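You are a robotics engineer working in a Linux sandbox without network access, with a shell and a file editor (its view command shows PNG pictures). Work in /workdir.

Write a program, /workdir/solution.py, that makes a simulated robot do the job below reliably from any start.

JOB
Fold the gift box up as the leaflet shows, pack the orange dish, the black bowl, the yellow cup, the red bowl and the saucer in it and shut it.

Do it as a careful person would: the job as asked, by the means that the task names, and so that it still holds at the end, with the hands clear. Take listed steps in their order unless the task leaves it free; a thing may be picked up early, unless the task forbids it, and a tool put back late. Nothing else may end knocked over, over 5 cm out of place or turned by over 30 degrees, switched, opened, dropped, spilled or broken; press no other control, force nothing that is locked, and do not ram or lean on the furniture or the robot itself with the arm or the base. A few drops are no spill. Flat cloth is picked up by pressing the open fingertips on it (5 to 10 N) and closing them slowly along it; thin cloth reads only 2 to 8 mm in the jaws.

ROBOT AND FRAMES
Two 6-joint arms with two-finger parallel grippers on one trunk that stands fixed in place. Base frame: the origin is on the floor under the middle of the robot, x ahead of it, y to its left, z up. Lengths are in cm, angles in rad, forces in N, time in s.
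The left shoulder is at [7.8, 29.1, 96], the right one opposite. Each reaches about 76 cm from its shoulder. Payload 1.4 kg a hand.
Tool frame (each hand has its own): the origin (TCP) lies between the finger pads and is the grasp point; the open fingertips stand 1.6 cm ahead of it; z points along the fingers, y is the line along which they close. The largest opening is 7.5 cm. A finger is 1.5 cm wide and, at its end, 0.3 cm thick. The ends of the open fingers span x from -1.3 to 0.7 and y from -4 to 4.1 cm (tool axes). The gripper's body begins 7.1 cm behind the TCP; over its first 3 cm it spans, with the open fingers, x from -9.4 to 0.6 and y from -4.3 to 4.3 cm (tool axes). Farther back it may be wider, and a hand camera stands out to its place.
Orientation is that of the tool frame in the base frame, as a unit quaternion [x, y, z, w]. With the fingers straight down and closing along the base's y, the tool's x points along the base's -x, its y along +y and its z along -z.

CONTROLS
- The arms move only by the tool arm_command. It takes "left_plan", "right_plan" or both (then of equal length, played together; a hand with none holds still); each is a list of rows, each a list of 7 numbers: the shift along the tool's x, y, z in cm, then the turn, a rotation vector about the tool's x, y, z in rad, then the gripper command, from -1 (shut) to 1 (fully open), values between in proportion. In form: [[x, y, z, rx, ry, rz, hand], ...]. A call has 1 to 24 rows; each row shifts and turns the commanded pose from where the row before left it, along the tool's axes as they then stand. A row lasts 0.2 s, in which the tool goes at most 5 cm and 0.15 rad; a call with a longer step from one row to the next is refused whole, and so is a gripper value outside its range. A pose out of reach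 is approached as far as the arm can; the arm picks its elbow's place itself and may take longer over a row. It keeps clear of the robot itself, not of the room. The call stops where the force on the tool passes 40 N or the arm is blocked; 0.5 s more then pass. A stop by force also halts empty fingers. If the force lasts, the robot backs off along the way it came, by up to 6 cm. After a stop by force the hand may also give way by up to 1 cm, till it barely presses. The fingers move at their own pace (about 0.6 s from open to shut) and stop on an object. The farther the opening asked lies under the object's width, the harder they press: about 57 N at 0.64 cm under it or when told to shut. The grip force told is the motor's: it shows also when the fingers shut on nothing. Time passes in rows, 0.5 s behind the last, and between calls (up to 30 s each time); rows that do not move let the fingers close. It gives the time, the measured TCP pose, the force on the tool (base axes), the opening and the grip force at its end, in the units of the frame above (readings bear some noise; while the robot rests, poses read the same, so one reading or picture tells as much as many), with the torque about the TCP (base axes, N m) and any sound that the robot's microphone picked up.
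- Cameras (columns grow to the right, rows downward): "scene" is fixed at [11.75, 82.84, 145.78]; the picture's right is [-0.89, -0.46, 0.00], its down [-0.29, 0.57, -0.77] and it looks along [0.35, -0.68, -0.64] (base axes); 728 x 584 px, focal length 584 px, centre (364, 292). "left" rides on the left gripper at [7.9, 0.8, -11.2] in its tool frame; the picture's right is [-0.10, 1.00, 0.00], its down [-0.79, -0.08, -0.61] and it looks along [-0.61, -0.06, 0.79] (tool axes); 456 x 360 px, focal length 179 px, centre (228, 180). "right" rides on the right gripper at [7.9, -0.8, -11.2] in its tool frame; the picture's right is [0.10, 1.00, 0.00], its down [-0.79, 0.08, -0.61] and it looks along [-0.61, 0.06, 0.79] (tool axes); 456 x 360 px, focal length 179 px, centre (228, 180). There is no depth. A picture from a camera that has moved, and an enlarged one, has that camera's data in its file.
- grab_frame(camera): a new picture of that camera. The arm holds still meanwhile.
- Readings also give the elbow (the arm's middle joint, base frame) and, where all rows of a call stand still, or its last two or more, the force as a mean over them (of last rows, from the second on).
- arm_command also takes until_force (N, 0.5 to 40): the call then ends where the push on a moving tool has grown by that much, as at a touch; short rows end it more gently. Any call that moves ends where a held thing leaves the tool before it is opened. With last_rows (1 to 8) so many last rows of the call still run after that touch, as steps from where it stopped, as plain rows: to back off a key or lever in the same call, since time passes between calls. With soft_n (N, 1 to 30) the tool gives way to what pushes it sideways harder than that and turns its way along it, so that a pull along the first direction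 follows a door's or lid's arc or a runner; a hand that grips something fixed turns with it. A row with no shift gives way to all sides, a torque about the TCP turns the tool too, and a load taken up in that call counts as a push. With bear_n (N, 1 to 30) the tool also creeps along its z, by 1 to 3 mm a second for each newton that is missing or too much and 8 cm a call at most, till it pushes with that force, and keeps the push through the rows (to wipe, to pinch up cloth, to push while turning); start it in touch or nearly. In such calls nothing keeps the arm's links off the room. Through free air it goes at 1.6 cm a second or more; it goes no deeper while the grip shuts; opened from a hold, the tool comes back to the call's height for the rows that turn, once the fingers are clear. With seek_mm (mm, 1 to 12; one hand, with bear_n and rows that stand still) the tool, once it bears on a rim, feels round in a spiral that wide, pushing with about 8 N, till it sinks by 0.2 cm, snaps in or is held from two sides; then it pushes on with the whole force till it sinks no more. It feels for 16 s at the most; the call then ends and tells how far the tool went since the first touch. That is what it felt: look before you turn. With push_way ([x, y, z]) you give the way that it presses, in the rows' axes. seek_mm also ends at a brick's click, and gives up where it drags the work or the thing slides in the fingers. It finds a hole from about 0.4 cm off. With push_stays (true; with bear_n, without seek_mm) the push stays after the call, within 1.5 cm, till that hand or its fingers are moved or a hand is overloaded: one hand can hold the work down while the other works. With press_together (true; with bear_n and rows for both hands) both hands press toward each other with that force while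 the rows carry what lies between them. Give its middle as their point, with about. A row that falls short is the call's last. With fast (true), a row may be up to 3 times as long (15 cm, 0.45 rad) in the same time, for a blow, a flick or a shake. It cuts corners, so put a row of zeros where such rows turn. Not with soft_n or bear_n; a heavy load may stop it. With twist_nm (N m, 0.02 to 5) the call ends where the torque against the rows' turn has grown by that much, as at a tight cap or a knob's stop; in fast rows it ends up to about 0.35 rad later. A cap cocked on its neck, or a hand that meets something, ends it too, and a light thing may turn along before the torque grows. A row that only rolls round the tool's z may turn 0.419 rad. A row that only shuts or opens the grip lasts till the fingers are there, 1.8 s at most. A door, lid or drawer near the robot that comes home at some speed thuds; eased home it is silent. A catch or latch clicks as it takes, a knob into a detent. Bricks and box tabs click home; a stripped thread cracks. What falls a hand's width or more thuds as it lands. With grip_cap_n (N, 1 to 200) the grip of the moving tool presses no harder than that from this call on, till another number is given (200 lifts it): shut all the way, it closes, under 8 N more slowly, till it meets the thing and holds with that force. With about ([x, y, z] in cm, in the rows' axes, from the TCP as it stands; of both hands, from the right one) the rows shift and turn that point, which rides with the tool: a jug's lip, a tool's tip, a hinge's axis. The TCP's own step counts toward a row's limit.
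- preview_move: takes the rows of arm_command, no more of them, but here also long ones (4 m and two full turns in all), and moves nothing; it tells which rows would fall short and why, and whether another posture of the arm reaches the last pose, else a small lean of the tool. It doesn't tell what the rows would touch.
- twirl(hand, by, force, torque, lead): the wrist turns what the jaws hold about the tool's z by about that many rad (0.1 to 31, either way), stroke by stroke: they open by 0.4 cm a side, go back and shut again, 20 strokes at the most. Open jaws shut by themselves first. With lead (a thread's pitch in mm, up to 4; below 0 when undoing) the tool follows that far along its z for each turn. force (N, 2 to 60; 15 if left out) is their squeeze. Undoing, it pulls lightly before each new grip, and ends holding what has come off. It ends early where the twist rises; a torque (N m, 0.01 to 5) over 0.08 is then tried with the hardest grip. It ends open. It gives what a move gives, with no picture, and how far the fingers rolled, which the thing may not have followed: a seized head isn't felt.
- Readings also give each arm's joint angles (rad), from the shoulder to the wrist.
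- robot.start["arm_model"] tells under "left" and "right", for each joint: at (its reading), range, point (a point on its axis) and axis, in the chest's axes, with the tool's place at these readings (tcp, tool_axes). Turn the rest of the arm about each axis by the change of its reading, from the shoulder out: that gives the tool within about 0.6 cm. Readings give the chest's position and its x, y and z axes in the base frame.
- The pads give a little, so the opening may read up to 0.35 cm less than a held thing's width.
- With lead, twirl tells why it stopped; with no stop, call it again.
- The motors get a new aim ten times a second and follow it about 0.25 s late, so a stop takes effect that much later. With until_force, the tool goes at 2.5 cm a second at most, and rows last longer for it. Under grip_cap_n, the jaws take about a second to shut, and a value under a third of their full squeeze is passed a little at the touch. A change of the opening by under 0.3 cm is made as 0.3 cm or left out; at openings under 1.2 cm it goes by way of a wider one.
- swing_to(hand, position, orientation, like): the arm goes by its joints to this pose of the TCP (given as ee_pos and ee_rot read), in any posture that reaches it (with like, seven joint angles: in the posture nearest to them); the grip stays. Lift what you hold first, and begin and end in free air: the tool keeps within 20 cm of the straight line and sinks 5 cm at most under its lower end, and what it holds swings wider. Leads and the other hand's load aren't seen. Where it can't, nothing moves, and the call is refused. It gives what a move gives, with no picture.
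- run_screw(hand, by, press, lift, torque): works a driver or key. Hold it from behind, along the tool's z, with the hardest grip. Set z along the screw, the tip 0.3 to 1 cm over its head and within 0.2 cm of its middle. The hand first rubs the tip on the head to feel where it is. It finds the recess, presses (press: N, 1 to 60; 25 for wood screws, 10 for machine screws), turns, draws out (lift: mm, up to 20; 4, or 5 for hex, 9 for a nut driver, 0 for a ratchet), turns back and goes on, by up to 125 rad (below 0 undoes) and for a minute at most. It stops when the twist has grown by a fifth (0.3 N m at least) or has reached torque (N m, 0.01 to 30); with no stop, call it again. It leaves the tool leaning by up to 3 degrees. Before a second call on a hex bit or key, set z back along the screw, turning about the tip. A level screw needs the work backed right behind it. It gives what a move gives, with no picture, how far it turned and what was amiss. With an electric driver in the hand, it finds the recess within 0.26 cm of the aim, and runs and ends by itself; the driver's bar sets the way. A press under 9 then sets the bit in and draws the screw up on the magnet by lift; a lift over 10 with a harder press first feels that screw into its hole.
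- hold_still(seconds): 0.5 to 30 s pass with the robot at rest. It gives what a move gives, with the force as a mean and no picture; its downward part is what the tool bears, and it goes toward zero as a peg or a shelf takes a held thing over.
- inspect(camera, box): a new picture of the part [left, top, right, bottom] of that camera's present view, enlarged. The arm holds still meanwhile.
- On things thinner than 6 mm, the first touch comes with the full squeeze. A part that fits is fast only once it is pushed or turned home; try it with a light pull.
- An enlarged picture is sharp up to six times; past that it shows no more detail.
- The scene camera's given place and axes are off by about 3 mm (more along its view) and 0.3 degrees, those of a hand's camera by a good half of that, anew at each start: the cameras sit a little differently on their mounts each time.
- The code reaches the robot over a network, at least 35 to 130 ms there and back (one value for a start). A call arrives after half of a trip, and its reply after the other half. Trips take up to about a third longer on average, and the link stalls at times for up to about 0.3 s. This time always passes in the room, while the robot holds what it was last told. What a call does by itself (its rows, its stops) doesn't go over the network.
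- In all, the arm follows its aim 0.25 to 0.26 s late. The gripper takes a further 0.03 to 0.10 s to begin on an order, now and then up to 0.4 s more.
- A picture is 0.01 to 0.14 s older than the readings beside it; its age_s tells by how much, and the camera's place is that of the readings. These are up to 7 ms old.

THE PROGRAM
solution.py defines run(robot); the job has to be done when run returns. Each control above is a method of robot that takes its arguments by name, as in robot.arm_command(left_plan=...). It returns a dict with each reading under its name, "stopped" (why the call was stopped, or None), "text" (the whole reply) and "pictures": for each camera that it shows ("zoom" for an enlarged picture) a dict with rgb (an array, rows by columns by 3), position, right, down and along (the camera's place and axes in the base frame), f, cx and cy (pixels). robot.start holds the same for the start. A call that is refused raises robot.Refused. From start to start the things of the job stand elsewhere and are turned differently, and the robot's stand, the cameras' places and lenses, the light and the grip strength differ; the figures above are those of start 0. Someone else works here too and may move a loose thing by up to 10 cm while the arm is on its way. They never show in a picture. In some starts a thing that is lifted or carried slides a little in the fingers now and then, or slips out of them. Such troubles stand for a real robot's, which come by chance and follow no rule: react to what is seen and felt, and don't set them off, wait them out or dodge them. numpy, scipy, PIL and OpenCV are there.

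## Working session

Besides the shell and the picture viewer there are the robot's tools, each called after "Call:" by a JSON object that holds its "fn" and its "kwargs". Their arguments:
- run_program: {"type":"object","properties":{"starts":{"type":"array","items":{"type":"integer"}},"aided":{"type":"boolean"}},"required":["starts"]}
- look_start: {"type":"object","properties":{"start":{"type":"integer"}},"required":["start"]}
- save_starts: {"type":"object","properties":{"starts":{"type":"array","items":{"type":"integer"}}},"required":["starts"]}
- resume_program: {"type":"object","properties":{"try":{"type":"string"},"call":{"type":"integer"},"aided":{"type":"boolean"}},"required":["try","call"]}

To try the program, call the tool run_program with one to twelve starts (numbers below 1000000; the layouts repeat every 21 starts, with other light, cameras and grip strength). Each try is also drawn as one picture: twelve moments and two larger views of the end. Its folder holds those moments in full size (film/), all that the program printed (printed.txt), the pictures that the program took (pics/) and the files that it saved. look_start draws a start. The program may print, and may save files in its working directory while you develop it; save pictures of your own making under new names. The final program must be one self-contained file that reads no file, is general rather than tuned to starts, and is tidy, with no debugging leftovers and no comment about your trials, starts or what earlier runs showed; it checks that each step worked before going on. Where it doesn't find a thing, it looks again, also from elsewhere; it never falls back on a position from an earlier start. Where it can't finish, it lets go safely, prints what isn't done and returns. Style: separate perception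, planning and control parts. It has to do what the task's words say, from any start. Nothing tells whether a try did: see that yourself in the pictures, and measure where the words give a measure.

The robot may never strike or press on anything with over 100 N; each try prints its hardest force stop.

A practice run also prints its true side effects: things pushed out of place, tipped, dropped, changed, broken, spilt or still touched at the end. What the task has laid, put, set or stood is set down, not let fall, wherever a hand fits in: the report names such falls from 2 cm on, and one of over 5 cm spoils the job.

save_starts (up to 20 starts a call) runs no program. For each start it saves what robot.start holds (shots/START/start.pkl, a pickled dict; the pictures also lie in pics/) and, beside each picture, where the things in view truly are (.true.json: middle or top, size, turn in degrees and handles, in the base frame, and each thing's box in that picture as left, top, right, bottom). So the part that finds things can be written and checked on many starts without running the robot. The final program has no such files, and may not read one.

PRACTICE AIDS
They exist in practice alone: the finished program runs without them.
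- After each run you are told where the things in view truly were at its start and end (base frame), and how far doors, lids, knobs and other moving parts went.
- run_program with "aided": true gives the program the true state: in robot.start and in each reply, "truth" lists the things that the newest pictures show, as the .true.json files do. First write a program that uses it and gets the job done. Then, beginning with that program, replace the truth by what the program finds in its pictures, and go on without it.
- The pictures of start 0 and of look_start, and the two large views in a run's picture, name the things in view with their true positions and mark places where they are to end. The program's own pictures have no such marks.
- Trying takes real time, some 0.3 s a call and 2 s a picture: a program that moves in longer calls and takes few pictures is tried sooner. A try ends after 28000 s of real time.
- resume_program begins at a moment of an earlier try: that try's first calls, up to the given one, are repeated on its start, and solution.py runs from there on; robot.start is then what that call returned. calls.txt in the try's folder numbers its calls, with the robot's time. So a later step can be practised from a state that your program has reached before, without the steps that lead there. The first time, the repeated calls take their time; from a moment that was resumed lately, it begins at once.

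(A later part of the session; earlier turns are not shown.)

```bash
cd /workdir && wc src/*.py && cat src/a_head.py src/b_models.py
```

```text
    84    270   1855 src/a_head.py
   356   2193  16257 src/b_models.py
   446   2740  22282 src/c_see.py
   136    825   7329 src/c_see2.py
   819   4161  32872 src/d_plan.py
   388   2421  20959 src/d_plan2.py
   228   1098  10558 src/e_control.py
   626   3169  31707 src/f_job.py
  3083  16877 143819 total
"""Fold a mailer box from its flat blank, pack five dishes in it and shut it.

Parts: models (arm, hand, box), perception, planning, control and the job itself.
Lengths are in cm, forces in N and angles in rad unless a name or a comment says degrees.
"""
import itertools
import math
from collections import Counter

import cv2
import numpy as np
from scipy.ndimage import uniform_filter
from scipy.spatial import ConvexHull, cKDTree
from scipy.spatial.transform import Rotation

TABLE = 74.0
UP = np.array([0.0, 0.0, 1.0])
HANDS = {"left": 1.0, "right": -1.0}
OTHER = {"left": "right", "right": "left"}
DEG = math.pi / 180
SQUARE = math.pi / 2


class Failed(Exception):
    """The job can't be finished."""


class Setback(Exception):
    """A step has gone wrong and has to be planned anew."""


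class Changed(Setback):
    """Things aren't as the plan took them to be."""


def vec(*values):
    return np.array(values, float)


def unit(v):
    v = np.asarray(v, float)
    return v / np.linalg.norm(v)


def turn(rotvec):
    """Rotation matrix of a rotation vector."""
    return cv2.Rodrigues(np.asarray(rotvec, float))[0]


def rotvec_of(matrix):
    return Rotation.from_matrix(matrix).as_rotvec()


def rx(a):
    return turn((a, 0, 0))


def ry(a):
    return turn((0, a, 0))


def rz(a):
    return turn((0, 0, a))


def axes(z, x):
    """Orientation with the given z axis and its x axis as near to x as can be."""
    z = unit(z)
    x = unit(np.asarray(x, float) - np.dot(x, z) * z)
    return np.stack([x, np.cross(z, x), z], 1)


def dot(a, b):
    return (a * b).sum(-1)


def steps(first, last, step):
    """Evenly spaced values after first, up to last, at most a step apart."""
    return np.linspace(first, last, math.ceil(abs(last - first) / step + 1e-6) + 1)[1:]


def wrap(a):
    return (a + math.pi) % (2 * math.pi) - math.pi


# ======================================================================================
# Models: the arm and the hand
# ======================================================================================

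JOINT_LOW = vec(-2.583, -1.536, 0.39, -1.536, 0.035, -2.059)
JOINT_HIGH = vec(3.019, 2.059, 3.054, 1.536, 3.107, 2.059)
JOINT_STIFFNESS = vec(80, 80, 80, 10, 10, 10)               # N m / rad
JOINT_SLACK = vec(4.0, 17.0, 6.0, 11.0, 8.5, 5.0) / 1000    # lag that friction causes
UPPER_ARM = 26.4
FOREARM = math.hypot(24.5, 6.0)
FOREARM_KINK = math.atan2(6.0, 24.5)
WRIST_LINK = 7.4
WRIST_TO_TCP = vec(4.4, 0, 16.63)
FULL_OPENING = 7.5
TIP = vec(0.15, 0, 1.6)                                     # between the fingertips, tool frame
CAMERA_PLACE = vec(7.9, 0, -11.2)
CLEAR_SIGHT = vec(-0.38, 0, 0.92)                           # from the camera, past the fingertips


def arm_base(hand):
    return vec(6, 30 * HANDS[hand], 96)


def arm_plane(heading):
    """The outward and the sideways direction of an arm."""
    cos, sin = np.cos(heading), np.sin(heading)
    return np.stack([cos, sin, 0 * cos], -1), np.stack([-sin, cos, 0 * cos], -1)


def arm_chain(hand, q):
    """TCP, tool orientation, and the shoulder, elbow and two wrist points, of one or many postures."""
    s = HANDS[hand]
    out, side = arm_plane(-s * q[..., 0])

    def ahead(pitch):
        return np.cos(pitch)[..., None] * out - np.sin(pitch)[..., None] * UP

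    forearm = q[..., 1] + q[..., 2] - SQUARE
    hand_pitch = forearm + q[..., 3]
    shoulder = arm_base(hand) + 2 * out
    elbow = shoulder + UPPER_ARM * ahead(q[..., 1] - SQUARE)
    pitch = elbow + FOREARM * ahead(forearm - FOREARM_KINK)
    wrist = pitch + WRIST_LINK * ahead(hand_pitch)
    yaw, roll = s * (q[..., 4:5] - SQUARE), -s * q[..., 5:6]
    z = np.cos(yaw) * ahead(hand_pitch) + np.sin(yaw) * side
    y = (np.cos(roll) * (np.cos(yaw) * side - np.sin(yaw) * ahead(hand_pitch))
         + np.sin(roll) * ahead(hand_pitch - SQUARE))
    rot = np.stack([np.cross(y, z), y, z], -1)
    return wrist + rot @ WRIST_TO_TCP, rot, (shoulder, elbow, pitch, wrist)


def forward(hand, q):
    return arm_chain(hand, q)[:2]


def inverse(hand, tcp, rot):
    """Joint angles for one or many tool poses; NaN beyond the arm's length."""
    s = HANDS[hand]
    d = tcp - rot @ WRIST_TO_TCP - arm_base(hand)
    heading = np.arctan2(d[..., 1], d[..., 0])
    out, side = arm_plane(heading)
    y, z = rot[..., 1], rot[..., 2]
    pitch = wrap(np.arctan2(-z[..., 2], dot(z, out)) - SQUARE) + SQUARE
    yaw = np.arcsin(np.clip(dot(z, side), -1, 1))
    cos, sin = np.cos(pitch), np.sin(pitch)
    roll = np.arctan2(dot(y, out) * sin + y[..., 2] * cos,
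                      dot(y, side) * np.cos(yaw) + (y[..., 2] * sin - dot(y, out) * cos) * np.sin(yaw))
    far, up = dot(d, out) - 2 - WRIST_LINK * cos, d[..., 2] + WRIST_LINK * sin
    c = (far ** 2 + up ** 2 - UPPER_ARM ** 2 - FOREARM ** 2) / (2 * UPPER_ARM * FOREARM)
    bend = np.arccos(np.where(np.abs(c) <= 1, c, np.nan))
    q2 = np.arctan2(far, up) - np.arctan2(FOREARM * np.sin(bend), UPPER_ARM + FOREARM * c)
    q3 = bend + FOREARM_KINK
    return np.stack([-s * heading, q2, q3, pitch - (q2 + q3 - SQUARE), SQUARE + s * yaw, -s * roll], -1)


def joint_margin(q):
    """Distance of the nearest joint from its limit; negative when the pose is out of reach."""
    return np.nan_to_num(np.minimum(q - JOINT_LOW, JOINT_HIGH - q).min(-1), nan=-1.0)


def jacobian(hand, q, point):
    """Velocity of a point riding on the tool (cm) and the tool's spin, per joint (6 x 6)."""
    s = HANDS[hand]
    _, rot, (shoulder, elbow, pitch, wrist) = arm_chain(hand, q)
    side = arm_plane(-s * q[..., 0])[1]
    across = np.cross(wrist - pitch, side) / WRIST_LINK
    spin = np.stack([0 * side - s * UP, side, side, side, s * across, -s * rot[..., 2]], -2)
    at = np.stack([0 * side + arm_base(hand), shoulder, elbow, pitch, wrist, wrist], -2)
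    return np.concatenate([np.cross(spin, point[..., None, :] - at), spin], -1).swapaxes(-1, -2)


def give(hand, q, point, force, moment):
    """How far the soft joints have to be commanded beyond q to exert a load (moment in N cm)."""
    load = np.concatenate([force, moment], -1)
    return dot(jacobian(hand, q, point).swapaxes(-1, -2), load[..., None, :]) / 100 / JOINT_STIFFNESS


def corners(xs, ys, zs):
    return np.array([(x, y, z) for x in xs for y in ys for z in zs], float)


def hand_hulls(opening):
    """The hand as convex point sets in its tool frame: two fingers of four parts, body and camera."""
    sections = [(1.6, -0.4, 0.25), (-1.0, -3.0, 1.0), (-3.4, -5.6, 2.1), (-5.0, -9.6, 2.6),
                (-7.1, -9.6, 2.2)]              # along a finger: z, least x, thickness
    hulls = []
    for side in (-1, 1):
        rings = [corners((x, 0.7), (side * opening / 2, side * (opening / 2 + t)), (z,))
                 for z, x, t in sections]
        hulls += [np.vstack(pair) for pair in zip(rings, rings[1:])]
    hulls.append(corners((-9.4, 0.7), (-4.4, 4.4), (-7.1, -10.1)))
    hulls.append(np.array([(3.0 * math.cos(a) - 4.4, 3.0 * math.sin(a), z)
                           for a in np.arange(8) * math.pi / 4 for z in (-10, -20)]))
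    hulls.append(corners((-1.5, 7.0), (-1.5, 1.5), (-12.2, -13.8)))
    hulls.append(corners((6.6, 10.0), (-2.2, 2.2), (-10.3, -13.8)))
    return hulls


def lowest_tip(tcp, rot, opening):
    return tcp[2] + (np.vstack(hand_hulls(opening)[:8:4]) @ rot[2]).min()


def wrist_motor(hand, q, pitch, wrist):
    """The far end of the motor that stands out from the wrist."""
    return wrist + np.cross(wrist - pitch, arm_plane(-HANDS[hand] * q[..., 0])[1])


def link_hulls(hand, q):
    """Upper arm, forearm, wrist and its motor as convex point sets in the base frame."""
    joints = arm_chain(hand, q)[2]
    joints += (wrist_motor(hand, q, *joints[2:]),)
    ball = np.vstack([np.eye(3), -np.eye(3), corners((-1, 1), (-1, 1), (-1, 1)) * 0.6])
    return [np.vstack([a + ball * radius, b + ball * radius])
            for a, b, radius in zip(joints, joints[1:], (6.5, 6.5, 4.5, 3.4))]


HAND_BALLS = np.array([(0, 0, 0.3, 1.3), (-1.8, 0, -2.6, 2.6), (-2, 2, -7.6, 3.4), (-2, -2, -7.6, 3.4),
                       (-7, 2, -7.6, 3.4), (-7, -2, -7.6, 3.4), (-4.4, 0, -12, 3.4), (-4.4, 0, -17, 3.8),
                       (3, 0, -13, 1.9), (8.3, 0, -12, 2.8)])


def arm_balls(hand, q, opening=0.0):
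    """Centres and radii of balls that stand for the arm in one or many postures."""
    tcp, rot, (shoulder, elbow, pitch, wrist) = arm_chain(hand, q)
    spread = vec(0, opening / 2, 0, 0)
    balls = np.vstack([HAND_BALLS[:2] - spread, HAND_BALLS[:2] + spread, HAND_BALLS[2:]])
    motor = wrist_motor(hand, q, pitch, wrist)
    centres = [tcp + rot @ ball[:3] for ball in balls] + [motor, (motor + wrist) / 2, wrist, pitch]
    centres += [pitch + k / 4 * (elbow - pitch) for k in (1, 2, 3, 4)]
    centres += [elbow + k / 3 * (shoulder - elbow) for k in (1, 2)]
    return np.stack(centres, -2), np.concatenate([balls[:, 3], [3, 3.2, 4.2, 4.5, 5, 5.5, 6, 6.5, 6.5, 6.5]])


# ======================================================================================
# Models: the box
# ======================================================================================
# Box frame: origin on the table under the middle of the floor, y toward the lid, z up.
# "Near" panels lie at negative x, "far" ones at positive x.  A crease reads 0 when flat.

CARD = 0.3
TABLE_FRICTION = 0.4
CREASE_STRENGTH = 1.2           # N cm for each cm of a crease that yields
CREASE_YIELD = 13 * DEG         # a crease keeps nothing of a fold up to this angle
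CREASE_KEEPS = 0.655            # and about this share of what goes beyond it


class Panel:
    def __init__(self, name, parent, hinge, outward, outline):
        self.name, self.parent = name, parent
        self.hinge = vec(*hinge, 0)
        self.outward = vec(*outward, 0)
        self.axis = np.cross(self.outward, UP)
        self.outline = np.array(outline, float)
        self.length = float(((self.outline - hinge) @ outward).max())
        self.strength = CREASE_STRENGTH * np.ptp((self.outline - hinge) @ self.axis[:2])


def mirrored(half):
    return half + [(-x, y) for x, y in half[::-1]]


def blank_panels():
    """The panels of the blank as it lies flat, parents first."""
    panels = [
        Panel("floor", None, (0, 0), (0, 1), mirrored([(8.15, -8.67), (8.15, 8.66)])),
        Panel("front wall", "floor", (0, -8.67), (0, -1), mirrored([(8.33, -8.67), (8.33, -13.77)])),
        Panel("wall top", "front wall", (0, -13.77), (0, -1), mirrored([(7.9, -13.77), (7.9, -14.45)])),
        Panel("inner wall", "wall top", (0, -14.45), (0, -1),
              mirrored([(7.9, -14.45), (7.6, -19.33), (6.25, -19.33), (6.1, -19.65), (2.9, -19.65),
                        (2.75, -19.33)])),
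        Panel("back wall", "floor", (0, 8.66), (0, 1), mirrored([(8.17, 8.66), (8.17, 13.74)])),
        Panel("lid", "back wall", (0, 13.74), (0, 1), mirrored([(7.7, 13.74), (7.7, 30.05)])),
        Panel("flap", "lid", (0, 30.05), (0, 1), mirrored([(7.25, 30.05), (6.05, 34.3)])),
    ]
    for side, s in (("near", -1), ("far", 1)):
        for name, parent, hinge, outward, outline in (
                ("side", "floor", (8.15, 0), (1, 0),
                 [(8.15, -8.32), (13.27, -8.32), (13.27, 8.32), (8.15, 8.32)]),
                ("front ear", side + " side", (10.8, -8.32), (0, -1),
                 [(8.48, -8.32), (13.07, -8.32), (13.07, -12.35), (12.1, -14.3), (8.48, -14.3)]),
                ("back ear", side + " side", (10.8, 8.32), (0, 1),
                 [(8.48, 8.32), (13.07, 8.32), (13.07, 12.2), (12.1, 14.1), (8.48, 14.1)]),
                ("wing", "lid", (7.7, 22), (1, 0),
                 [(7.7, 29.38), (12.0, 27.75), (12.0, 19.1), (11.1, 17.3), (10.3, 16.05),
                  (9.44, 15.1), (8.6, 14.6), (7.7, 14.44)])):
            panels.append(Panel(f"{side} {name}", parent, (s * hinge[0], hinge[1]),
                                (s * outward[0], outward[1]), [(s * x, y) for x, y in outline]))
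    return {p.name: p for p in panels}


PANELS = blank_panels()
NAMES = list(PANELS)
SLOTS = [[(s * x, y) for x, y in ((2.67, -7.8), (6.34, -7.8), (6.34, -8.25), (2.67, -8.25))]
         for s in (-1, 1)]


def creases_of(name):
    return ["wall top", "inner wall"] if name == "inner wall" else [name]


def kept_angle(peak):
    """The angle that a panel springs back to from its farthest fold."""
    return CREASE_KEEPS * max(0.0, peak - CREASE_YIELD)


def crease_moment(name, angle, rest):
    """What it takes to hold a panel at an angle, when it lay at rest at another."""
    return PANELS[name].strength * min(1.0, (angle - rest) / (rest / CREASE_KEEPS + CREASE_YIELD - rest))


class Box:
    """Where the box stands, how far each crease is folded, whether the tabs are home and what lies where in it."""

    def __init__(self, x, y, yaw, angles=None, locked=False, contents=()):
        self.x, self.y, self.yaw = x, y, yaw
        self.angles = dict(angles or dict.fromkeys(NAMES[1:], 0.0))
        self.locked, self.contents = locked, dict(contents)

    @property
    def place(self):
        return vec(self.x, self.y, self.yaw)

    def copy(self, **changes):
        box = self.placed(*self.place)
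        box.angles.update(changes)
        return box

    def fold(self, name):
        """A panel's angle; the inner wall's is taken over both creases at the top of the front wall."""
        return sum(self.angles[crease] for crease in creases_of(name))

    def folded(self, name, angle):
        return self.copy(**dict.fromkeys(creases_of(name), angle / len(creases_of(name))))

    def placed(self, x, y, yaw):
        return Box(x, y, yaw, self.angles, self.locked, self.contents)

    @property
    def rot(self):
        return rz(self.yaw)

    def point(self, local):
        return vec(self.x, self.y, TABLE) + self.rot @ np.asarray(local, float)

    def local(self, point):
        return (np.asarray(point, float) - vec(self.x, self.y, TABLE)) @ self.rot

    def frames(self):
        """Per panel (R, t), taking points of the flat blank's middle plane to the base frame."""
        frames = {"floor": (self.rot, vec(self.x, self.y, TABLE + CARD / 2))}
        for name in NAMES[1:]:
            panel = PANELS[name]
            rot, shift = frames[panel.parent]
            own = turn(panel.axis * self.angles[name])
            frames[name] = (rot @ own, shift + rot @ (panel.hinge - own @ panel.hinge))
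        return frames

    def hinge(self, name):
        """A crease's middle, its axis, and the outward and upward ways of its panel at angle 0."""
        panel = PANELS[name]
        rot, shift = self.frames()[panel.parent]
        return rot @ panel.hinge + shift, rot @ panel.axis, rot @ panel.outward, rot[:, 2]


def inside(outline, points):
    """Which of the 2-d points lie in the polygon."""
    a, b = outline[None], np.roll(outline, -1, 0)[None]
    x, y = points[:, :1], points[:, 1:2]
    spans = (a[..., 1] > y) != (b[..., 1] > y)
    cross = a[..., 0] + (y - a[..., 1]) * (b[..., 0] - a[..., 0]) / (b[..., 1] - a[..., 1] + 1e-12)
    return (spans & (x < cross)).sum(1) % 2 == 1


def card_samples(spacing=1.1):
    """Points all over the flat blank, with the index of the panel that each lies on."""
    rows = []
    for k, panel in enumerate(PANELS.values()):
        low, high = panel.outline.min(0), panel.outline.max(0)
        grid = np.array(list(itertools.product(np.arange(low[0] + 0.6, high[0], spacing),
                                               np.arange(low[1] + 0.6, high[1], spacing))))
        rim = [a + (b - a) * part for a, b in zip(panel.outline, np.roll(panel.outline, -1, 0))
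               for part in steps(0, 1, 0.7 / np.linalg.norm(b - a))]
        rows += [(k, x, y, 0) for x, y in (*grid[inside(panel.outline, grid)], *rim)]
    rows = np.array(rows)
    return rows[:, 0].astype(int), rows[:, 1:]


CARD_PANEL, CARD_POINT = card_samples()


def card_points(box):
    frames = box.frames()
    rots, shifts = (np.array([frames[name][k] for name in NAMES]) for k in (0, 1))
    return np.einsum("nij,nj->ni", rots[CARD_PANEL], CARD_POINT) + shifts[CARD_PANEL]


# ======================================================================================
# Models: the dishes and the leaflet
# ======================================================================================

class Dish:
    """A round dish.  Its colour is log(R / G), log(B / G) and the log of its brightness over the table's."""

    def __init__(self, name, diameter, height, foot, colour, spread):
        self.name, self.radius, self.height = name, diameter / 2, height
        self.colour, self.spread = vec(*colour), vec(*spread)
        self.flare = math.atan2((diameter - foot) / 2, height)
        circle = arm_plane(np.arange(20) * math.pi / 10)[0]
        self.points = np.vstack([circle * self.radius + height * UP, circle * foot / 2,
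                                 circle * (0.3 * diameter + 0.2 * foot) + height / 2 * UP])


DISHES = {dish.name: dish for dish in (
    Dish("orange dish", 5.0, 1.9, 3.2, (0.57, -0.5, -0.2), (0.14, 0.14, 0.35)),
    Dish("black bowl", 4.4, 2.0, 2.4, (0.08, -0.08, -0.95), (0.07, 0.07, 0.4)),
    Dish("yellow cup", 4.0, 2.2, 3.5, (0.29, -0.87, -0.35), (0.1, 0.25, 0.45)),
    Dish("red bowl", 4.8, 2.0, 2.8, (0.84, -0.18, -0.45), (0.2, 0.09, 0.35)),
    Dish("saucer", 5.4, 1.6, 4.0, (0.08, -0.14, 0.46), (0.05, 0.05, 0.22)))}


class Leaflet:
    """A board that leans back on a stand."""

    WIDTH, HEIGHT, LEAN, DEPTH = 42.6, 30.0, 30 * DEG, 17.0

    def __init__(self, x, y, yaw):
        self.foot, self.rot = vec(x, y, TABLE), rz(yaw) @ ry(self.LEAN)
        sides = (-self.WIDTH / 2, self.WIDTH / 2)
        self.hull = self.foot + np.vstack([corners((0,), sides, (0, self.HEIGHT)) @ self.rot.T,
                                           corners((self.DEPTH,), sides, (0,)) @ rz(yaw).T])

    def distance(self, points):
        local = (points - self.foot) @ self.rot
        return np.linalg.norm(local - np.clip(local, (0, -self.WIDTH / 2, 0), (self.DEPTH, self.WIDTH / 2, self.HEIGHT)),
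                              axis=-1)
```

```bash
cd /workdir && cat src/d_plan.py
```

```text
# ======================================================================================
# Planning: the hand's poses for each operation
# ======================================================================================

NO_FORCE = np.zeros(3)
DOWN = axes(-UP, (-1, 0, 0))        # fingers down, camera toward the robot


class Goal:
    """Where a point of the tool is truly to be, and the force it is to exert there."""

    def __init__(self, point, rot, at=TIP, opening=None, force=NO_FORCE, moment=NO_FORCE):
        self.point, self.rot, self.at = np.asarray(point, float), rot, np.asarray(at, float)
        self.opening, self.force, self.moment = opening, np.asarray(force, float), np.asarray(moment, float)

    @property
    def tcp(self):
        return self.point - self.rot @ self.at

    def but(self, shift=NO_FORCE, **changes):
        values = {**vars(self), **changes}
        values["point"] = values["point"] + shift
        return Goal(**values)

    def backed(self, distance):
        return self.but(-distance * self.rot[:, 2])

    def toward(self, other, part):
        """The goal a part of the way to another one."""
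        start = self.tcp + self.rot @ other.at
        moment = self.moment + np.cross(self.point - start, self.force)
        return Goal(start + part * (other.point - start),
                    self.rot @ turn(part * rotvec_of(self.rot.T @ other.rot)), other.at,
                    other.opening, self.force + part * (other.force - self.force), moment + part * (other.moment - moment))


def unloaded(goal):
    return goal.but(force=NO_FORCE, moment=NO_FORCE)


class Section:
    """The cross-section of a crease at a place along it, with a hand that stands across it.

    The hand can be either way round (flip), lean along the crease and roll about it.
    """

    def __init__(self, box, name, along, flip, lean, roll=0.0):
        at, self.axis, self.out, self.up = box.hinge(name)
        self.name, self.rest, self.roll = name, box.angles[name], roll
        self.origin = at + along * self.axis
        self.length = INNER_WALL_DEPTH if name == "inner wall" else PANELS[name].length
        self.upright = turn(self.out * lean) @ axes(-self.up, flip * self.axis)
        self.outer = vec(0, np.sign(self.upright[:, 1] @ self.out), 0)
        self.corner = 0.5 * abs(math.sin(lean))         # a leaning fingertip's corner is lower by this

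    def spin(self, angle):
        return turn(self.axis * angle)

    def on_panel(self, angle, out, up=0.0):
        return self.origin + self.spin(angle) @ (out * self.out + up * self.up)

    def edge(self, angle):
        """The outer corner of the panel's free edge."""
        return self.on_panel(angle, self.length, -CARD / 2)

    @property
    def span(self):
        """How far out the edge lies when the panel is at rest."""
        return (self.edge(self.rest) - self.origin) @ self.out

    def pinch(self, angle, width, opening, press=0.0, thrust=0.0, beside=0.0):
        """One fingertip on the card near the crease, the other width away at the edge, turned with the panel."""
        foot = self.span + beside - width
        height = CARD / 2 + max(0.0, foot) * math.tan(self.rest)
        level = -math.atan2(height + CARD / 2, width)
        spin = self.spin(angle - self.rest)
        point = self.origin + spin @ (foot * self.out + (height + self.corner) * self.up)
        force = -press * UP - thrust * self.out
        moment = crease_moment(self.name, angle, self.rest) * self.axis + np.cross(self.origin - point, force)
        return Goal(point, spin @ self.spin(level) @ self.upright, TIP - self.outer * width / 2, opening, force, moment)

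    def fork(self, angle, bite, press=0.0, inner_gap=0.0, outer_gap=0.0):
        """The jaws astride the panel, holding it at an angle unless there are gaps."""
        roll = max(0.0, angle - SQUARE)
        slant = angle - roll
        width = (bite * math.cos(slant) + CARD) / math.sin(slant)
        opening = min(width + inner_gap + outer_gap, FULL_OPENING)
        tip = self.edge(angle) + self.spin(roll) @ ((outer_gap - opening / 2) * self.out
                                                    + (self.corner - bite) * self.up)
        if inner_gap:
            return Goal(tip, self.spin(roll) @ self.upright, TIP, opening)
        moment = crease_moment(self.name, angle, self.rest) * self.axis + np.cross(tip - self.origin, press * UP)
        return Goal(tip, self.spin(roll) @ self.upright, TIP, max(0.0, width - 0.35), -press * UP, moment)

    def clamp(self, angle, foot, roll, press, thrust, gap=0.0):
        """One fingertip on the card a foot inside the crease, the other finger holding the panel over at an angle."""
        low, slant = CARD / 2 + 0.25 * math.sin(roll), angle - roll
        if slant < SQUARE:
            width = self.length * math.cos(slant) + CARD / 2 + foot * math.cos(roll) - low * math.sin(roll)
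        else:
            width = (CARD / 2 + foot * math.sin(angle) + low * math.cos(angle)) / math.sin(slant)
        width = min(width + gap, FULL_OPENING)
        point = self.origin - foot * self.out + (low + self.corner) * self.up
        moment = crease_moment(self.name, angle, self.rest) * self.axis
        return Goal(point, self.spin(roll) @ self.upright, TIP - self.outer * width / 2, width,
                    -press * UP - thrust * self.out, moment)

    def grip(self, angle, out, opening=0.0):
        """The jaws flat on the panel's faces, their tips that far out from the crease."""
        moment = 0.0 if opening else crease_moment(self.name, angle, self.rest)
        return Goal(self.on_panel(angle, out), self.spin(angle - SQUARE) @ self.upright, TIP, opening,
                    moment=moment * self.axis)


INNER_WALL_DEPTH = 4.88         # between the tabs
LEANS = np.arange(-40, 41, 10) * DEG


class Task:
    """Something for one hand to do, in one of several styles.

    goals() gives the hand's main poses and shapes() the box's at each of them, touched the panels
    that the fingers may meet, and support() the points that need the table under them.  The planner
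    sets way, and holder if the other hand has to hold the box.
    """

    name, touched, hands = "box", [], tuple(HANDS)
    holding = way = holder = None
    brush = 0.0         # how far the hand may push the card aside
    shifts = ()         # other places that the box takes meanwhile, in its own frame

    def __str__(self):
        return f"{type(self).__name__.lower()} the {self.name}"

    def shapes(self, box):
        return [box]

    def support(self, box, style):
        return [box.point((0, 0, 0))]

    def ready(self, goal, distance):
        """Where the hand waits before its first goal."""
        return unloaded(goal).but(distance * UP)


class Hold(Task):
    """Presses the box onto the table with shut fingers."""

    opening, hover = 0.0, 1.0

    def __init__(self, spots, press):
        self.spots, self.press = spots, press

    def ready(self, goal, distance):
        return unloaded(goal).but(distance * UP, opening=self.opening)

    def styles(self, box):
        leans = [vec(0, 0, 0)] + [rz(a) @ vec(22 * DEG, 0, 0) for a in np.arange(8) * 45 * DEG]
        lying = card_points(box.placed(0, 0, 0))
        lying = cKDTree(lying[lying[:, 2] < TABLE + 0.4, :2])
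        spots = [spot for spot in self.spots if lying.query(spot)[0] < 0.9]
        return itertools.product(spots, leans, np.arange(6) * 60 * DEG)

    def awkwardness(self, style):
        return 0.5 * np.linalg.norm(style[1])

    def support(self, box, style):
        return [box.point((*style[0], 0))]

    def goals(self, box, style):
        spot, lean, spin = style
        rot = box.rot @ turn(lean) @ axes(-UP, rz(spin)[:, 0])
        return [Goal(box.point((*spot, CARD)), rot, TIP, 0.0, -self.press * UP)]


class Steady(Hold):
    """Keeps the box from sliding and tipping, with the front wall between the jaws."""

    touched = ["front wall", "wall top", "inner wall", "near front ear", "far front ear"]
    opening, hover = 2.6, 0.0

    def __init__(self, press=8.0):
        super().__init__([(x, -8.33) for x in (-4, 0, 4)], press)

    def styles(self, box):
        return itertools.product(self.spots, [vec(0, lean, 0) for lean in LEANS], (0, math.pi))

    def goals(self, box, style):
        spot, lean, spin = style
        rot = box.rot @ turn(lean) @ axes(-UP, rz(spin)[:, 0])
        return [Goal(box.point((*spot, 3.4)), rot, TIP, 0.0, -self.press * UP)]


class Drag(Hold):
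    """Slides and turns the blank along a path of places: one hand presses on its front part, the other on the lid."""

    holding = Hold([(0, 18), (-4, 27), (4, 27)], 9.0)
    path = None

    def __init__(self):
        super().__init__([(0, -12), (-4, -4), (4, -4), (0, 2)], 9.0)


class Slide(Steady):
    """Does the same for the box, holding it by the finished front wall."""

    path = None

    def __init__(self):
        super().__init__(3.0)


class Fold(Task):
    """Takes a panel to a peak angle."""

    def __init__(self, name, peak):
        self.name, self.peak = name, peak
        self.panel = panel = PANELS[name]
        rim = (panel.outline - panel.hinge[:2]) @ np.column_stack([panel.outward[:2], panel.axis[:2]])
        edge = rim[rim[:, 0] > rim[:, 0].max() - 0.01, 1]
        self.places = (-1.5, 0, 1.5) if name == "inner wall" else np.linspace(edge.min() + 2.5, edge.max() - 2.5, 3)

    def section(self, box, style):
        return Section(box, self.name, *style)

    def angles(self, box):
        return np.linspace(box.fold(self.name), self.peak, 4)

    def shapes(self, box):
        return [box.folded(self.name, angle) for angle in self.angles(box)]

    def outcome(self, box):
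        return box.folded(self.name, max(box.fold(self.name), kept_angle(self.peak)))

    @property
    def touched(self):
        return creases_of(self.name)

    def styles(self, box):
        return itertools.product(self.places, (1, -1), LEANS)

    def awkwardness(self, style):
        return abs(style[2]) + 0.02 * abs(style[0])


class Prise(Fold):
    """Lifts a panel off the table: one fingertip catches in the crease, the other takes the edge, the hand rolls."""

    PRESS, THRUST, SQUEEZE, ROLL = 19.0, 4.0, 16.0, 44 * DEG

    def __init__(self, name, box):
        super().__init__(name, box.fold(name) + self.ROLL)

    def styles(self, box):
        return itertools.product(self.places, (1, -1), LEANS[2:-2], self.ROLL - vec(0, 6, 12, 18) * DEG)

    def awkwardness(self, style):
        return 3 * abs(style[2]) + 0.02 * abs(style[0]) + 7 * (self.ROLL - style[3])

    def support(self, box, style):
        crease = self.section(box, style)
        return [crease.origin, crease.edge(0) + crease.out]

    def angles(self, box):
        return [box.fold(self.name), self.peak]

    def outcome(self, box):
        return box.copy(**{self.name: box.angles[self.name] + 18 * DEG})

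    def goals(self, box, style):
        crease = self.section(box, style)
        return [self.landing(crease, 1.0), self.rolled(crease, crease.rest + crease.roll)]

    def landing(self, crease, gap):
        """Both fingertips pressed down; the outer one bears a third of it, on the table a gap away from the edge."""
        width = crease.span + 1.6 * gap - 0.15
        goal = crease.pinch(crease.rest, width, width - 0.1, self.PRESS, (1 - gap) * self.THRUST / 2, gap)
        return goal.but(moment=goal.moment - self.PRESS / 3 * width * crease.axis)

    def rolled(self, crease, angle):
        eased = ((angle - crease.rest) / self.ROLL) ** 2
        return crease.pinch(angle, crease.span - 0.25, crease.span - 1.2, self.PRESS - 5 * eased, self.THRUST * (1 - eased))


class Bend(Fold):
    """Folds a raised panel with one hand: the jaws close astride its edge and roll about the crease."""

    PRESS = 8.0

    def support(self, box, style):
        crease = self.section(box, style)
        return [crease.origin + k * crease.axis for k in (-2, 2)]

    def bite(self, crease):
        return float(np.clip((crease.edge(crease.rest) - crease.origin) @ crease.up - 0.2, 1.3, 2.6))

    def angles(self, box):
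        return [max(box.fold(self.name), 20 * DEG), min(SQUARE, self.peak), self.peak]

    def goals(self, box, style):
        crease = self.section(box, style)
        first, *others = self.angles(box)
        return [crease.fork(first, self.bite(crease), 0, 0.7, 0.7)] + [
            crease.fork(angle, self.bite(crease), self.PRESS) for angle in others]


class Flatten(Fold):
    """Folds an upright panel far over, so that it stays upright: one fingertip presses inside it, and the jaws close."""

    PRESS, THRUST = 18.0, 3.5

    def styles(self, box):
        return itertools.product(self.places, (1, -1), LEANS[1:-1], vec(28, 36, 45) * DEG)

    def awkwardness(self, style):
        return abs(style[2]) + 0.02 * abs(style[0]) + 2 * (45 * DEG - style[3])

    def support(self, box, style):
        crease = self.section(box, style)
        return [crease.origin, crease.origin - self.foot(crease) * crease.out]

    def foot(self, crease):
        """As far in as the jaws open, and as lets the outer fingertip stay on the panel."""
        return min(FULL_OPENING - 0.75 - crease.length * math.cos(crease.rest - 6 * DEG),
                   ((crease.length - 0.6) * math.sin(self.peak - crease.roll) - 0.25) / math.sin(crease.roll))

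    def goal(self, crease, angle, gap=0.0):
        roll = float(np.interp(angle / DEG, (65, 115), (6 * DEG, crease.roll)))
        thrust = self.THRUST * crease_moment(self.name, angle, crease.rest) / self.panel.strength
        return crease.clamp(angle, self.foot(crease), roll, self.PRESS, thrust, gap)

    def stroke(self, crease, first):
        """Goals up to the peak, as far apart as the jaws' least step."""
        goals = [self.goal(crease, self.peak)]
        for angle in steps(self.peak, first, DEG):
            goal = self.goal(crease, angle)
            if goal.opening > goals[-1].opening + 0.31:
                goals.append(goal)
        return goals[::-1]

    def goals(self, box, style):
        crease = self.section(box, style)
        first, *others = self.angles(box)
        return [self.goal(crease, first, 0.6)] + [self.goal(crease, angle) for angle in others]


class Swing(Fold):
    """Folds an ear: the jaws take it from above and turn about its upright crease."""

    OUT, BITE, AHEAD = 4.2, 1.6, 22 * DEG
    holding = Hold([(-4, -4), (4, -4), (-4, 4), (4, 4), (0, 17), (0, 25), (-5, -12.3), (0, -12.3), (5, -12.3)], 14.0)

    def styles(self, box):
        upward = np.sign(box.hinge(self.name)[1][2])
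        return itertools.product([upward * (2.27 - self.BITE)], (1, -1), upward * SQUARE + LEANS[2:-2])

    def awkwardness(self, style):
        return abs(abs(style[2]) - SQUARE)

    def goals(self, box, style):
        crease = self.section(box, style)
        return [self.astride(crease, 3.2)] + [crease.grip(angle, self.OUT, 0.3) for angle in self.angles(box)[1:]]
< truncated lines 365-437 >
...le):
        first, *others = [self.goal(box, style, angle) for angle in self.angles(box)]
        return [first.but(box.rot @ vec(0, -1.5, 0))] + others


class Break(Fold):
    """Folds the narrow wall top, which wouldn't give before the inner wall does, in jaws that reach down to its crease."""

    touched = Raise.touched
    TILT, FRONT = 45 * DEG, 38 * DEG

    def __init__(self):
        super().__init__("inner wall", SQUARE + self.TILT - self.FRONT)

    def styles(self, box):
        return itertools.product(self.places, (1, -1), LEANS[2:-2])

    def support(self, box, style):
        return [box.point((x, -8, 0)) for x in (-4, 4)]

    def outcome(self, box):
        return with_front(box, 50, 46, 18)

    def shape(self, box, angle):
        front = np.interp(angle, (self.peak - 25 * DEG, self.peak), (box.fold("front wall"), self.FRONT))
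        return box.copy(**{"front wall": front, "wall top": angle - box.angles["inner wall"]})

    def shapes(self, box):
        return [self.shape(box, angle) for angle in self.angles(box)]

    def goal(self, box, style, angle):
        """The inner fingertip just under the crease, the jaws at an angle to the front wall."""
        shape = self.shape(box, angle)
        crease = Section(shape, "wall top", *style)
        moment = 19.0 * min(1.0, (angle - box.fold("inner wall")) / (10 * DEG))
        return Goal(crease.origin + CARD / 2 * crease.up - 0.2 * crease.out + crease.corner * UP,
                    crease.spin(angle - SQUARE) @ crease.upright, TIP - crease.outer * 0.3, 0.0,
                    -moment / 5.1 / math.cos(shape.fold("front wall")) * UP, moment * crease.axis)

    def astride(self, box, style, angle, opening):
        return unloaded(self.goal(box, style, angle)).but(opening=opening)

    def goals(self, box, style):
        first, *others = self.angles(box)
        return [self.astride(box, style, first, 2.2)] + [self.goal(box, style, angle) for angle in others]


class Tuck(Raise):
    """Rolls the inner wall over the ears with one finger, then pinches both walls till the tabs are home."""

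    holding = Hold([(0, 4), (-3.5, 4), (3.5, 4), (0, 11), (0, 17)], 16.0)
    OUT = 2.9

    def __init__(self):
        super().__init__(3 * SQUARE)

    def stages(self, box):
        front, top, inner = self.rest(box)
        return [(front, top, inner, 1, 0), (75, top + 10, inner + 8, 3, 1.5), (88, top + 22, inner + 14, 3, 4),
                (90, 92, 55, 2, 6), (90, 85, 95, 0, 7)]

    def roll(self, angle):
        return float(np.interp(angle / DEG, (200, 255), (self.ROLL, 0)))

    def opening(self, angle, snug):
        return float(np.interp(angle / DEG, (172, 192), (5.6, snug)))

    def outcome(self, box):
        return with_front(box, 90, 74, 105)

    def pinch(self, box, style, height, width, press):
        """The inner fingertip at a height, a width away from the front wall's face."""
        goal = self.goal(box, style, self.peak)
        point = box.point((box.local(goal.point)[0], width - 8.82, height + 0.5 * abs(math.sin(style[2]))))
        return Goal(point, goal.rot, TIP + np.sign(goal.at - TIP) * width / 2, width, -press * UP)


class Seat(Fold):
    """Presses on the top of the front wall till the tabs click home."""

    touched = Raise.touched
    HEIGHT = 5.4

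    def __init__(self):
        super().__init__("inner wall", math.pi)

    def styles(self, box):
        return itertools.product((-3, 0, 3), (1, -1), LEANS[2:-2])

    def support(self, box, style):
        return [box.point((style[0], -8, 0))]

    def shapes(self, box):
        return [box]

    def outcome(self, box):
        box = with_front(box, 90, 90, 90)
        box.locked = True
        return box

    def goals(self, box, style):
        along, flip, lean = style
        return [Goal(box.point((along, -8.15, self.HEIGHT)), box.rot @ ry(lean) @ axes(-UP, (0, flip, 0)),
                     TIP, 0.0, -20 * UP)]


class Lift(Fold):
    """Begins to fold the back wall up, lifting the lid by its flap."""

    holding = Steady()
    touched = ["flap"]
    OUT, FLEX = 2.0, 6 * DEG

    def __init__(self, peak=46 * DEG):
        super().__init__("back wall", peak)

    def styles(self, box):
        return itertools.product((-3, 0, 3), (1, -1), LEANS)

    def outcome(self, box):
        return box.copy(**{"back wall": 13 * DEG, "lid": 5 * DEG})

    def shape(self, box, angle):
        flex = self.FLEX * min(1.0, (angle - box.fold("back wall")) / (13 * DEG))
        return box.copy(**{"back wall": angle, "lid": box.fold("lid") + flex})

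    def shapes(self, box):
        return [self.shape(box, angle) for angle in self.angles(box)]

    def goal(self, box, style, angle, opening=0.0):
        flap = Section(self.shape(box, angle), "flap", *style)
        goal = flap.grip(flap.rest, self.OUT, opening)
        return goal if opening else goal.but(force=1.2 * flap.up)

    def goals(self, box, style):
        first, *others = self.angles(box)
        return [self.goal(box, style, first, 2.4)] + [self.goal(box, style, angle) for angle in others]

    def ready(self, goal, distance):
        return unloaded(goal).backed(distance)


class Push(Fold):
    """Pushes the lifted lid up with shut fingers, which folds the back wall."""

    holding = Steady()
    touched = ["lid", "flap"]

    def __init__(self, peak=100 * DEG):
        super().__init__("lid", peak)

    def styles(self, box):
        return itertools.product((-3, 0, 3), (1, -1), LEANS[1:-1], vec(-33, -45) * DEG)

    def rest(self, box):
        """The lid's angle to the table."""
        return box.fold("back wall") + box.fold("lid")

    def outcome(self, box):
        return box.copy(**{"back wall": 46 * DEG, "lid": 8 * DEG})

    def shape(self, box, angle):
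        back = min(SQUARE, box.fold("back wall") + 0.85 * (angle - self.rest(box)))
        return box.copy(**{"back wall": back, "lid": angle - back})

    def angles(self, box):
        return np.linspace(self.rest(box), self.peak, 3)

    def shapes(self, box):
        return [self.shape(box, angle) for angle in self.angles(box)]

    def goal(self, box, style, angle):
        """The fingers' side against the lid's end at first, their tips on its face later."""
        wall = Section(box, "back wall", *style)
        corner = self.shape(box, angle).hinge("flap")[0] + style[0] * wall.axis
        finger = wall.spin(max(angle, SQUARE + wall.roll))
        bite = np.interp(angle / DEG, (120, 150), (3.2, 5.5))
        return Goal(corner - finger @ (bite * wall.out + (CARD + wall.corner) * UP), wall.spin(wall.roll) @ wall.upright,
                    TIP, 0.0, 1.5 * wall.spin(angle)[:, 2])

    def goals(self, box, style):
        first, *others = [self.goal(box, style, angle) for angle in self.angles(box)]
        return [first.but(-unit(first.force))] + others

    def ready(self, goal, distance):
        return unloaded(goal).backed(distance)


class Shoehorn(Steady):
    """Holds the front wall and leans away from the lid, so that the flap lands on the inner finger.

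    As the hand rolls up again, that finger guides the flap in behind the wall.
    """

    touched = Steady.touched + ["flap"]
    WIDE, STEEP = 48 * DEG, 24 * DEG

    def styles(self, box):
        return itertools.product([(x, -8.33) for x in (-3.5, 0, 3.5)], [vec(0, lean, 0) for lean in LEANS[2:-2]],
                                 (0, math.pi))

    def leaning(self, box, style, lean, slack=0.0, press=0.0):
        """The outer fingertip stays on the wall's face, and the inner finger lies on its top."""
        upright = super().goals(box, style)[0].rot
        opening = 0.98 * math.cos(lean) + 1.9 * math.sin(lean) + slack
        outer = vec(0, -np.sign(upright[:, 1] @ box.rot[:, 1]), 0)
        return Goal(box.point((style[0][0], -8.82, 3.45)), turn(box.rot[:, 0] * lean) @ upright,
                    TIP + outer * opening / 2, opening, -press * UP)

    def goals(self, box, style):
        wide, steep = (self.leaning(box, style, lean) for lean in (self.WIDE, self.STEEP))
        return 3 * super().goals(box, style) + [wide, wide, steep, wide.backed(4)]


class Shut(Push):
    """Pushes the raised lid over and down."""

    holding = Shoehorn()
    UPRIGHT = 118 * DEG         # up to here the lid would tip the box if that weren't held fast
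    LANDED, GUIDED = 157 * DEG, 170 * DEG

    def __init__(self):
        super().__init__(math.pi)

    def outcome(self, box):
        return box.copy(**{"back wall": SQUARE, "lid": SQUARE, "flap": SQUARE})

    def angles(self, box):
        first = self.rest(box)
        return [first, max(first, 95 * DEG), max(first, self.UPRIGHT), 138 * DEG, self.LANDED, 166 * DEG, self.peak]


class Grasp(Task):
    """Has the jaws round a dish that stands at one of some spots, given in the box frame.

    The hand leans toward a heading, about the line along which it closes.
    """

    BITE = 1.1          # of the fingertips beyond the rim

    def __init__(self, name, spots, spare):
        self.name, self.dish, self.spots = name, DISHES[name], spots
        self.width = 2 * self.dish.radius
        self.opening = min(FULL_OPENING, self.width + spare)

    def styles(self, box):
        return itertools.product(self.spots, np.arange(24) * 15 * DEG, vec(-8, 0, 12, 24, 32, 40) * DEG)

    def grip(self, style):
        """What can't change while the dish is held."""
        return style[2]

    def awkwardness(self, style):
        return abs(style[2])

    def goal(self, centre, heading, lean):
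        """The pads at the rim of a dish whose foot is at a point of the base frame."""
        return Goal(centre + (self.dish.height - 0.1) * UP, rz(heading) @ ry(-lean) @ DOWN,
                    TIP - self.BITE * vec(0.3, 0, 1), self.opening)

    def goals(self, box, style):
        goal = self.goal(box.point(style[0]), box.yaw + style[1], *style[2:])
        return [goal, goal.but(7 * UP)]


class Nip(Grasp):
    """Has the jaws astride the wall of a dish, which lets the hand lean farther."""

    def __init__(self, name, spots, leans):
        super().__init__(name, spots, 0.0)
        self.width, self.opening, self.leans = 0.3, 1.9, leans

    def styles(self, box):
        return itertools.product(self.spots, np.arange(24) * 15 * DEG, self.leans, (1, -1))

    def grip(self, style):
        return style[3]

    def goal(self, centre, heading, lean, flip):
        rim = centre + rz(heading) @ vec(0.15 - self.dish.radius, 0, self.dish.height)
        bite = (self.dish.height - 0.15 - (self.opening / 2 + 0.25) * math.sin(48 * DEG)) / math.cos(48 * DEG)
        return Goal(rim, rz(heading) @ ry(-lean) @ axes(-UP, (0, flip, 0)), TIP - bite * UP, self.opening)


class Park(Grasp):
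    """Puts a dish, which is taken in a way that the planner sets, somewhere else on the table."""

    taken = None

    def __init__(self, name, spots):
        super().__init__(name, spots, 1.5)

    def taking(self, box, centre):
        spot = box.local(centre)
        return Grasp(self.name, [spot], 1.2 if box.locked and np.abs(spot[:2]).max() < 8 else 2.6)


class Draw(Nip):
    """Brings a far dish nearer, holding it by its wall."""

    taken = None

    def __init__(self, name, spots):
        super().__init__(name, spots, [DISHES[name].flare])

    def taking(self, box, centre):
        return Nip(self.name, [box.local(centre)], vec(40, 48, 56) * DEG)


class Pack(Park):
    """Puts a dish in a free corner of the box, or the last one in the middle."""

    MIDDLE, HALF = vec(0, 0.5), vec(6.3, 7.0)       # of the floor that the wings and the flap leave free
    LAST = list(DISHES)[-1]
    brush = 0.4

    def __init__(self, name, box):
        radius = DISHES[name].radius
        corner = unit(self.HALF - radius) * (radius + DISHES[self.LAST].radius + 0.8)
        slots = [vec(0, 0)] if name == self.LAST else [corner * (x, y) for x in (-1, 1) for y in (-1, 1)]
        self.dish = DISHES[name]
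        spots = sorted((self.eased(self.MIDDLE + slot, box) for slot in slots), key=lambda row: -row[0])
        Grasp.__init__(self, name, [spot for gap, spot in spots if gap > min(0.1, spots[0][0] - 0.1)], 0.7)

    def gaps(self, spots, box):
        """How clear of the other dishes and of the floor's rim the dish is at some spots."""
        gaps = np.minimum((self.HALF + 0.6 - np.abs(spots[:, :2] - self.MIDDLE)).min(1) - self.dish.radius, 0.6)
        for name, centre in box.contents.items():
            gaps = np.minimum(gaps, np.linalg.norm(spots - centre, axis=1) - self.dish.radius - DISHES[name].radius)
        return gaps

    def eased(self, slot, box):
        """The best gap and its spot, at or near a slot."""
        spots = level_grid(vec(*slot, CARD), (1.6, 1.61), 0.2).reshape(-1, 3)
        gaps = self.gaps(spots, box)
        best = np.argmax(gaps - 0.2 * np.linalg.norm(spots[:, :2] - slot, axis=1))
        return gaps[best], spots[best]

    def outcome(self, box):
        box = box.copy()
        box.contents[self.name] = min(self.spots, key=lambda spot: (spot[1], spot[0]))
        return box


def next_task(box, attempts):
    """What the leaflet and the packing ask for next; None when the box is shut."""
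    angle = {name: value / DEG for name, value in box.angles.items()}
    ears = [f"{side} {end} ear" for end in ("front", "back") for side in ("near", "far")]

    def erect(name, least, peak):
        """A panel that keeps springing back too far is folded farther each time, and less is asked of it."""
        if angle[name] < 13:
            return Prise(name, box)
        if angle[name] < 48:
            return Bend(name, 112 * DEG)
        again = min(attempts[f"flatten the {name}"], 4)
        return Flatten(name, min(peak + 3 * again, 174) * DEG) if angle[name] < least - again else None

    def steps_in_order():
        if not box.locked:
            if angle["front wall"] < 30:
                yield erect("near side", 0, 0)
                if box.fold("inner wall") < 9 * DEG:
                    yield Prise("inner wall", box)
                least = 82 if max(angle[ear] for ear in ears) < 40 else 74
                yield from (erect(side, least, 150) for side in ("far side", "near side"))
                yield from (Swing(ear, 148 * DEG) for ear in ears if angle[ear] < 72)
                yield Raise()
            if box.fold("inner wall") < 45 * DEG:
                yield Break()
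            yield Tuck() if box.fold("inner wall") < 155 * DEG else Seat()
        lid = angle["back wall"] + angle["lid"]
        if lid < 8:
            yield from (erect(wing, 88, 168) for wing in ("near wing", "far wing"))
            yield erect("flap", 66, 132)
            yield Lift()
        if lid < 36:
            yield Push()
        yield from (Pack(name, box) for name in DISHES if name not in box.contents)
        if lid < 172:
            yield Shut()

    return next(filter(None, steps_in_order()), None)
```

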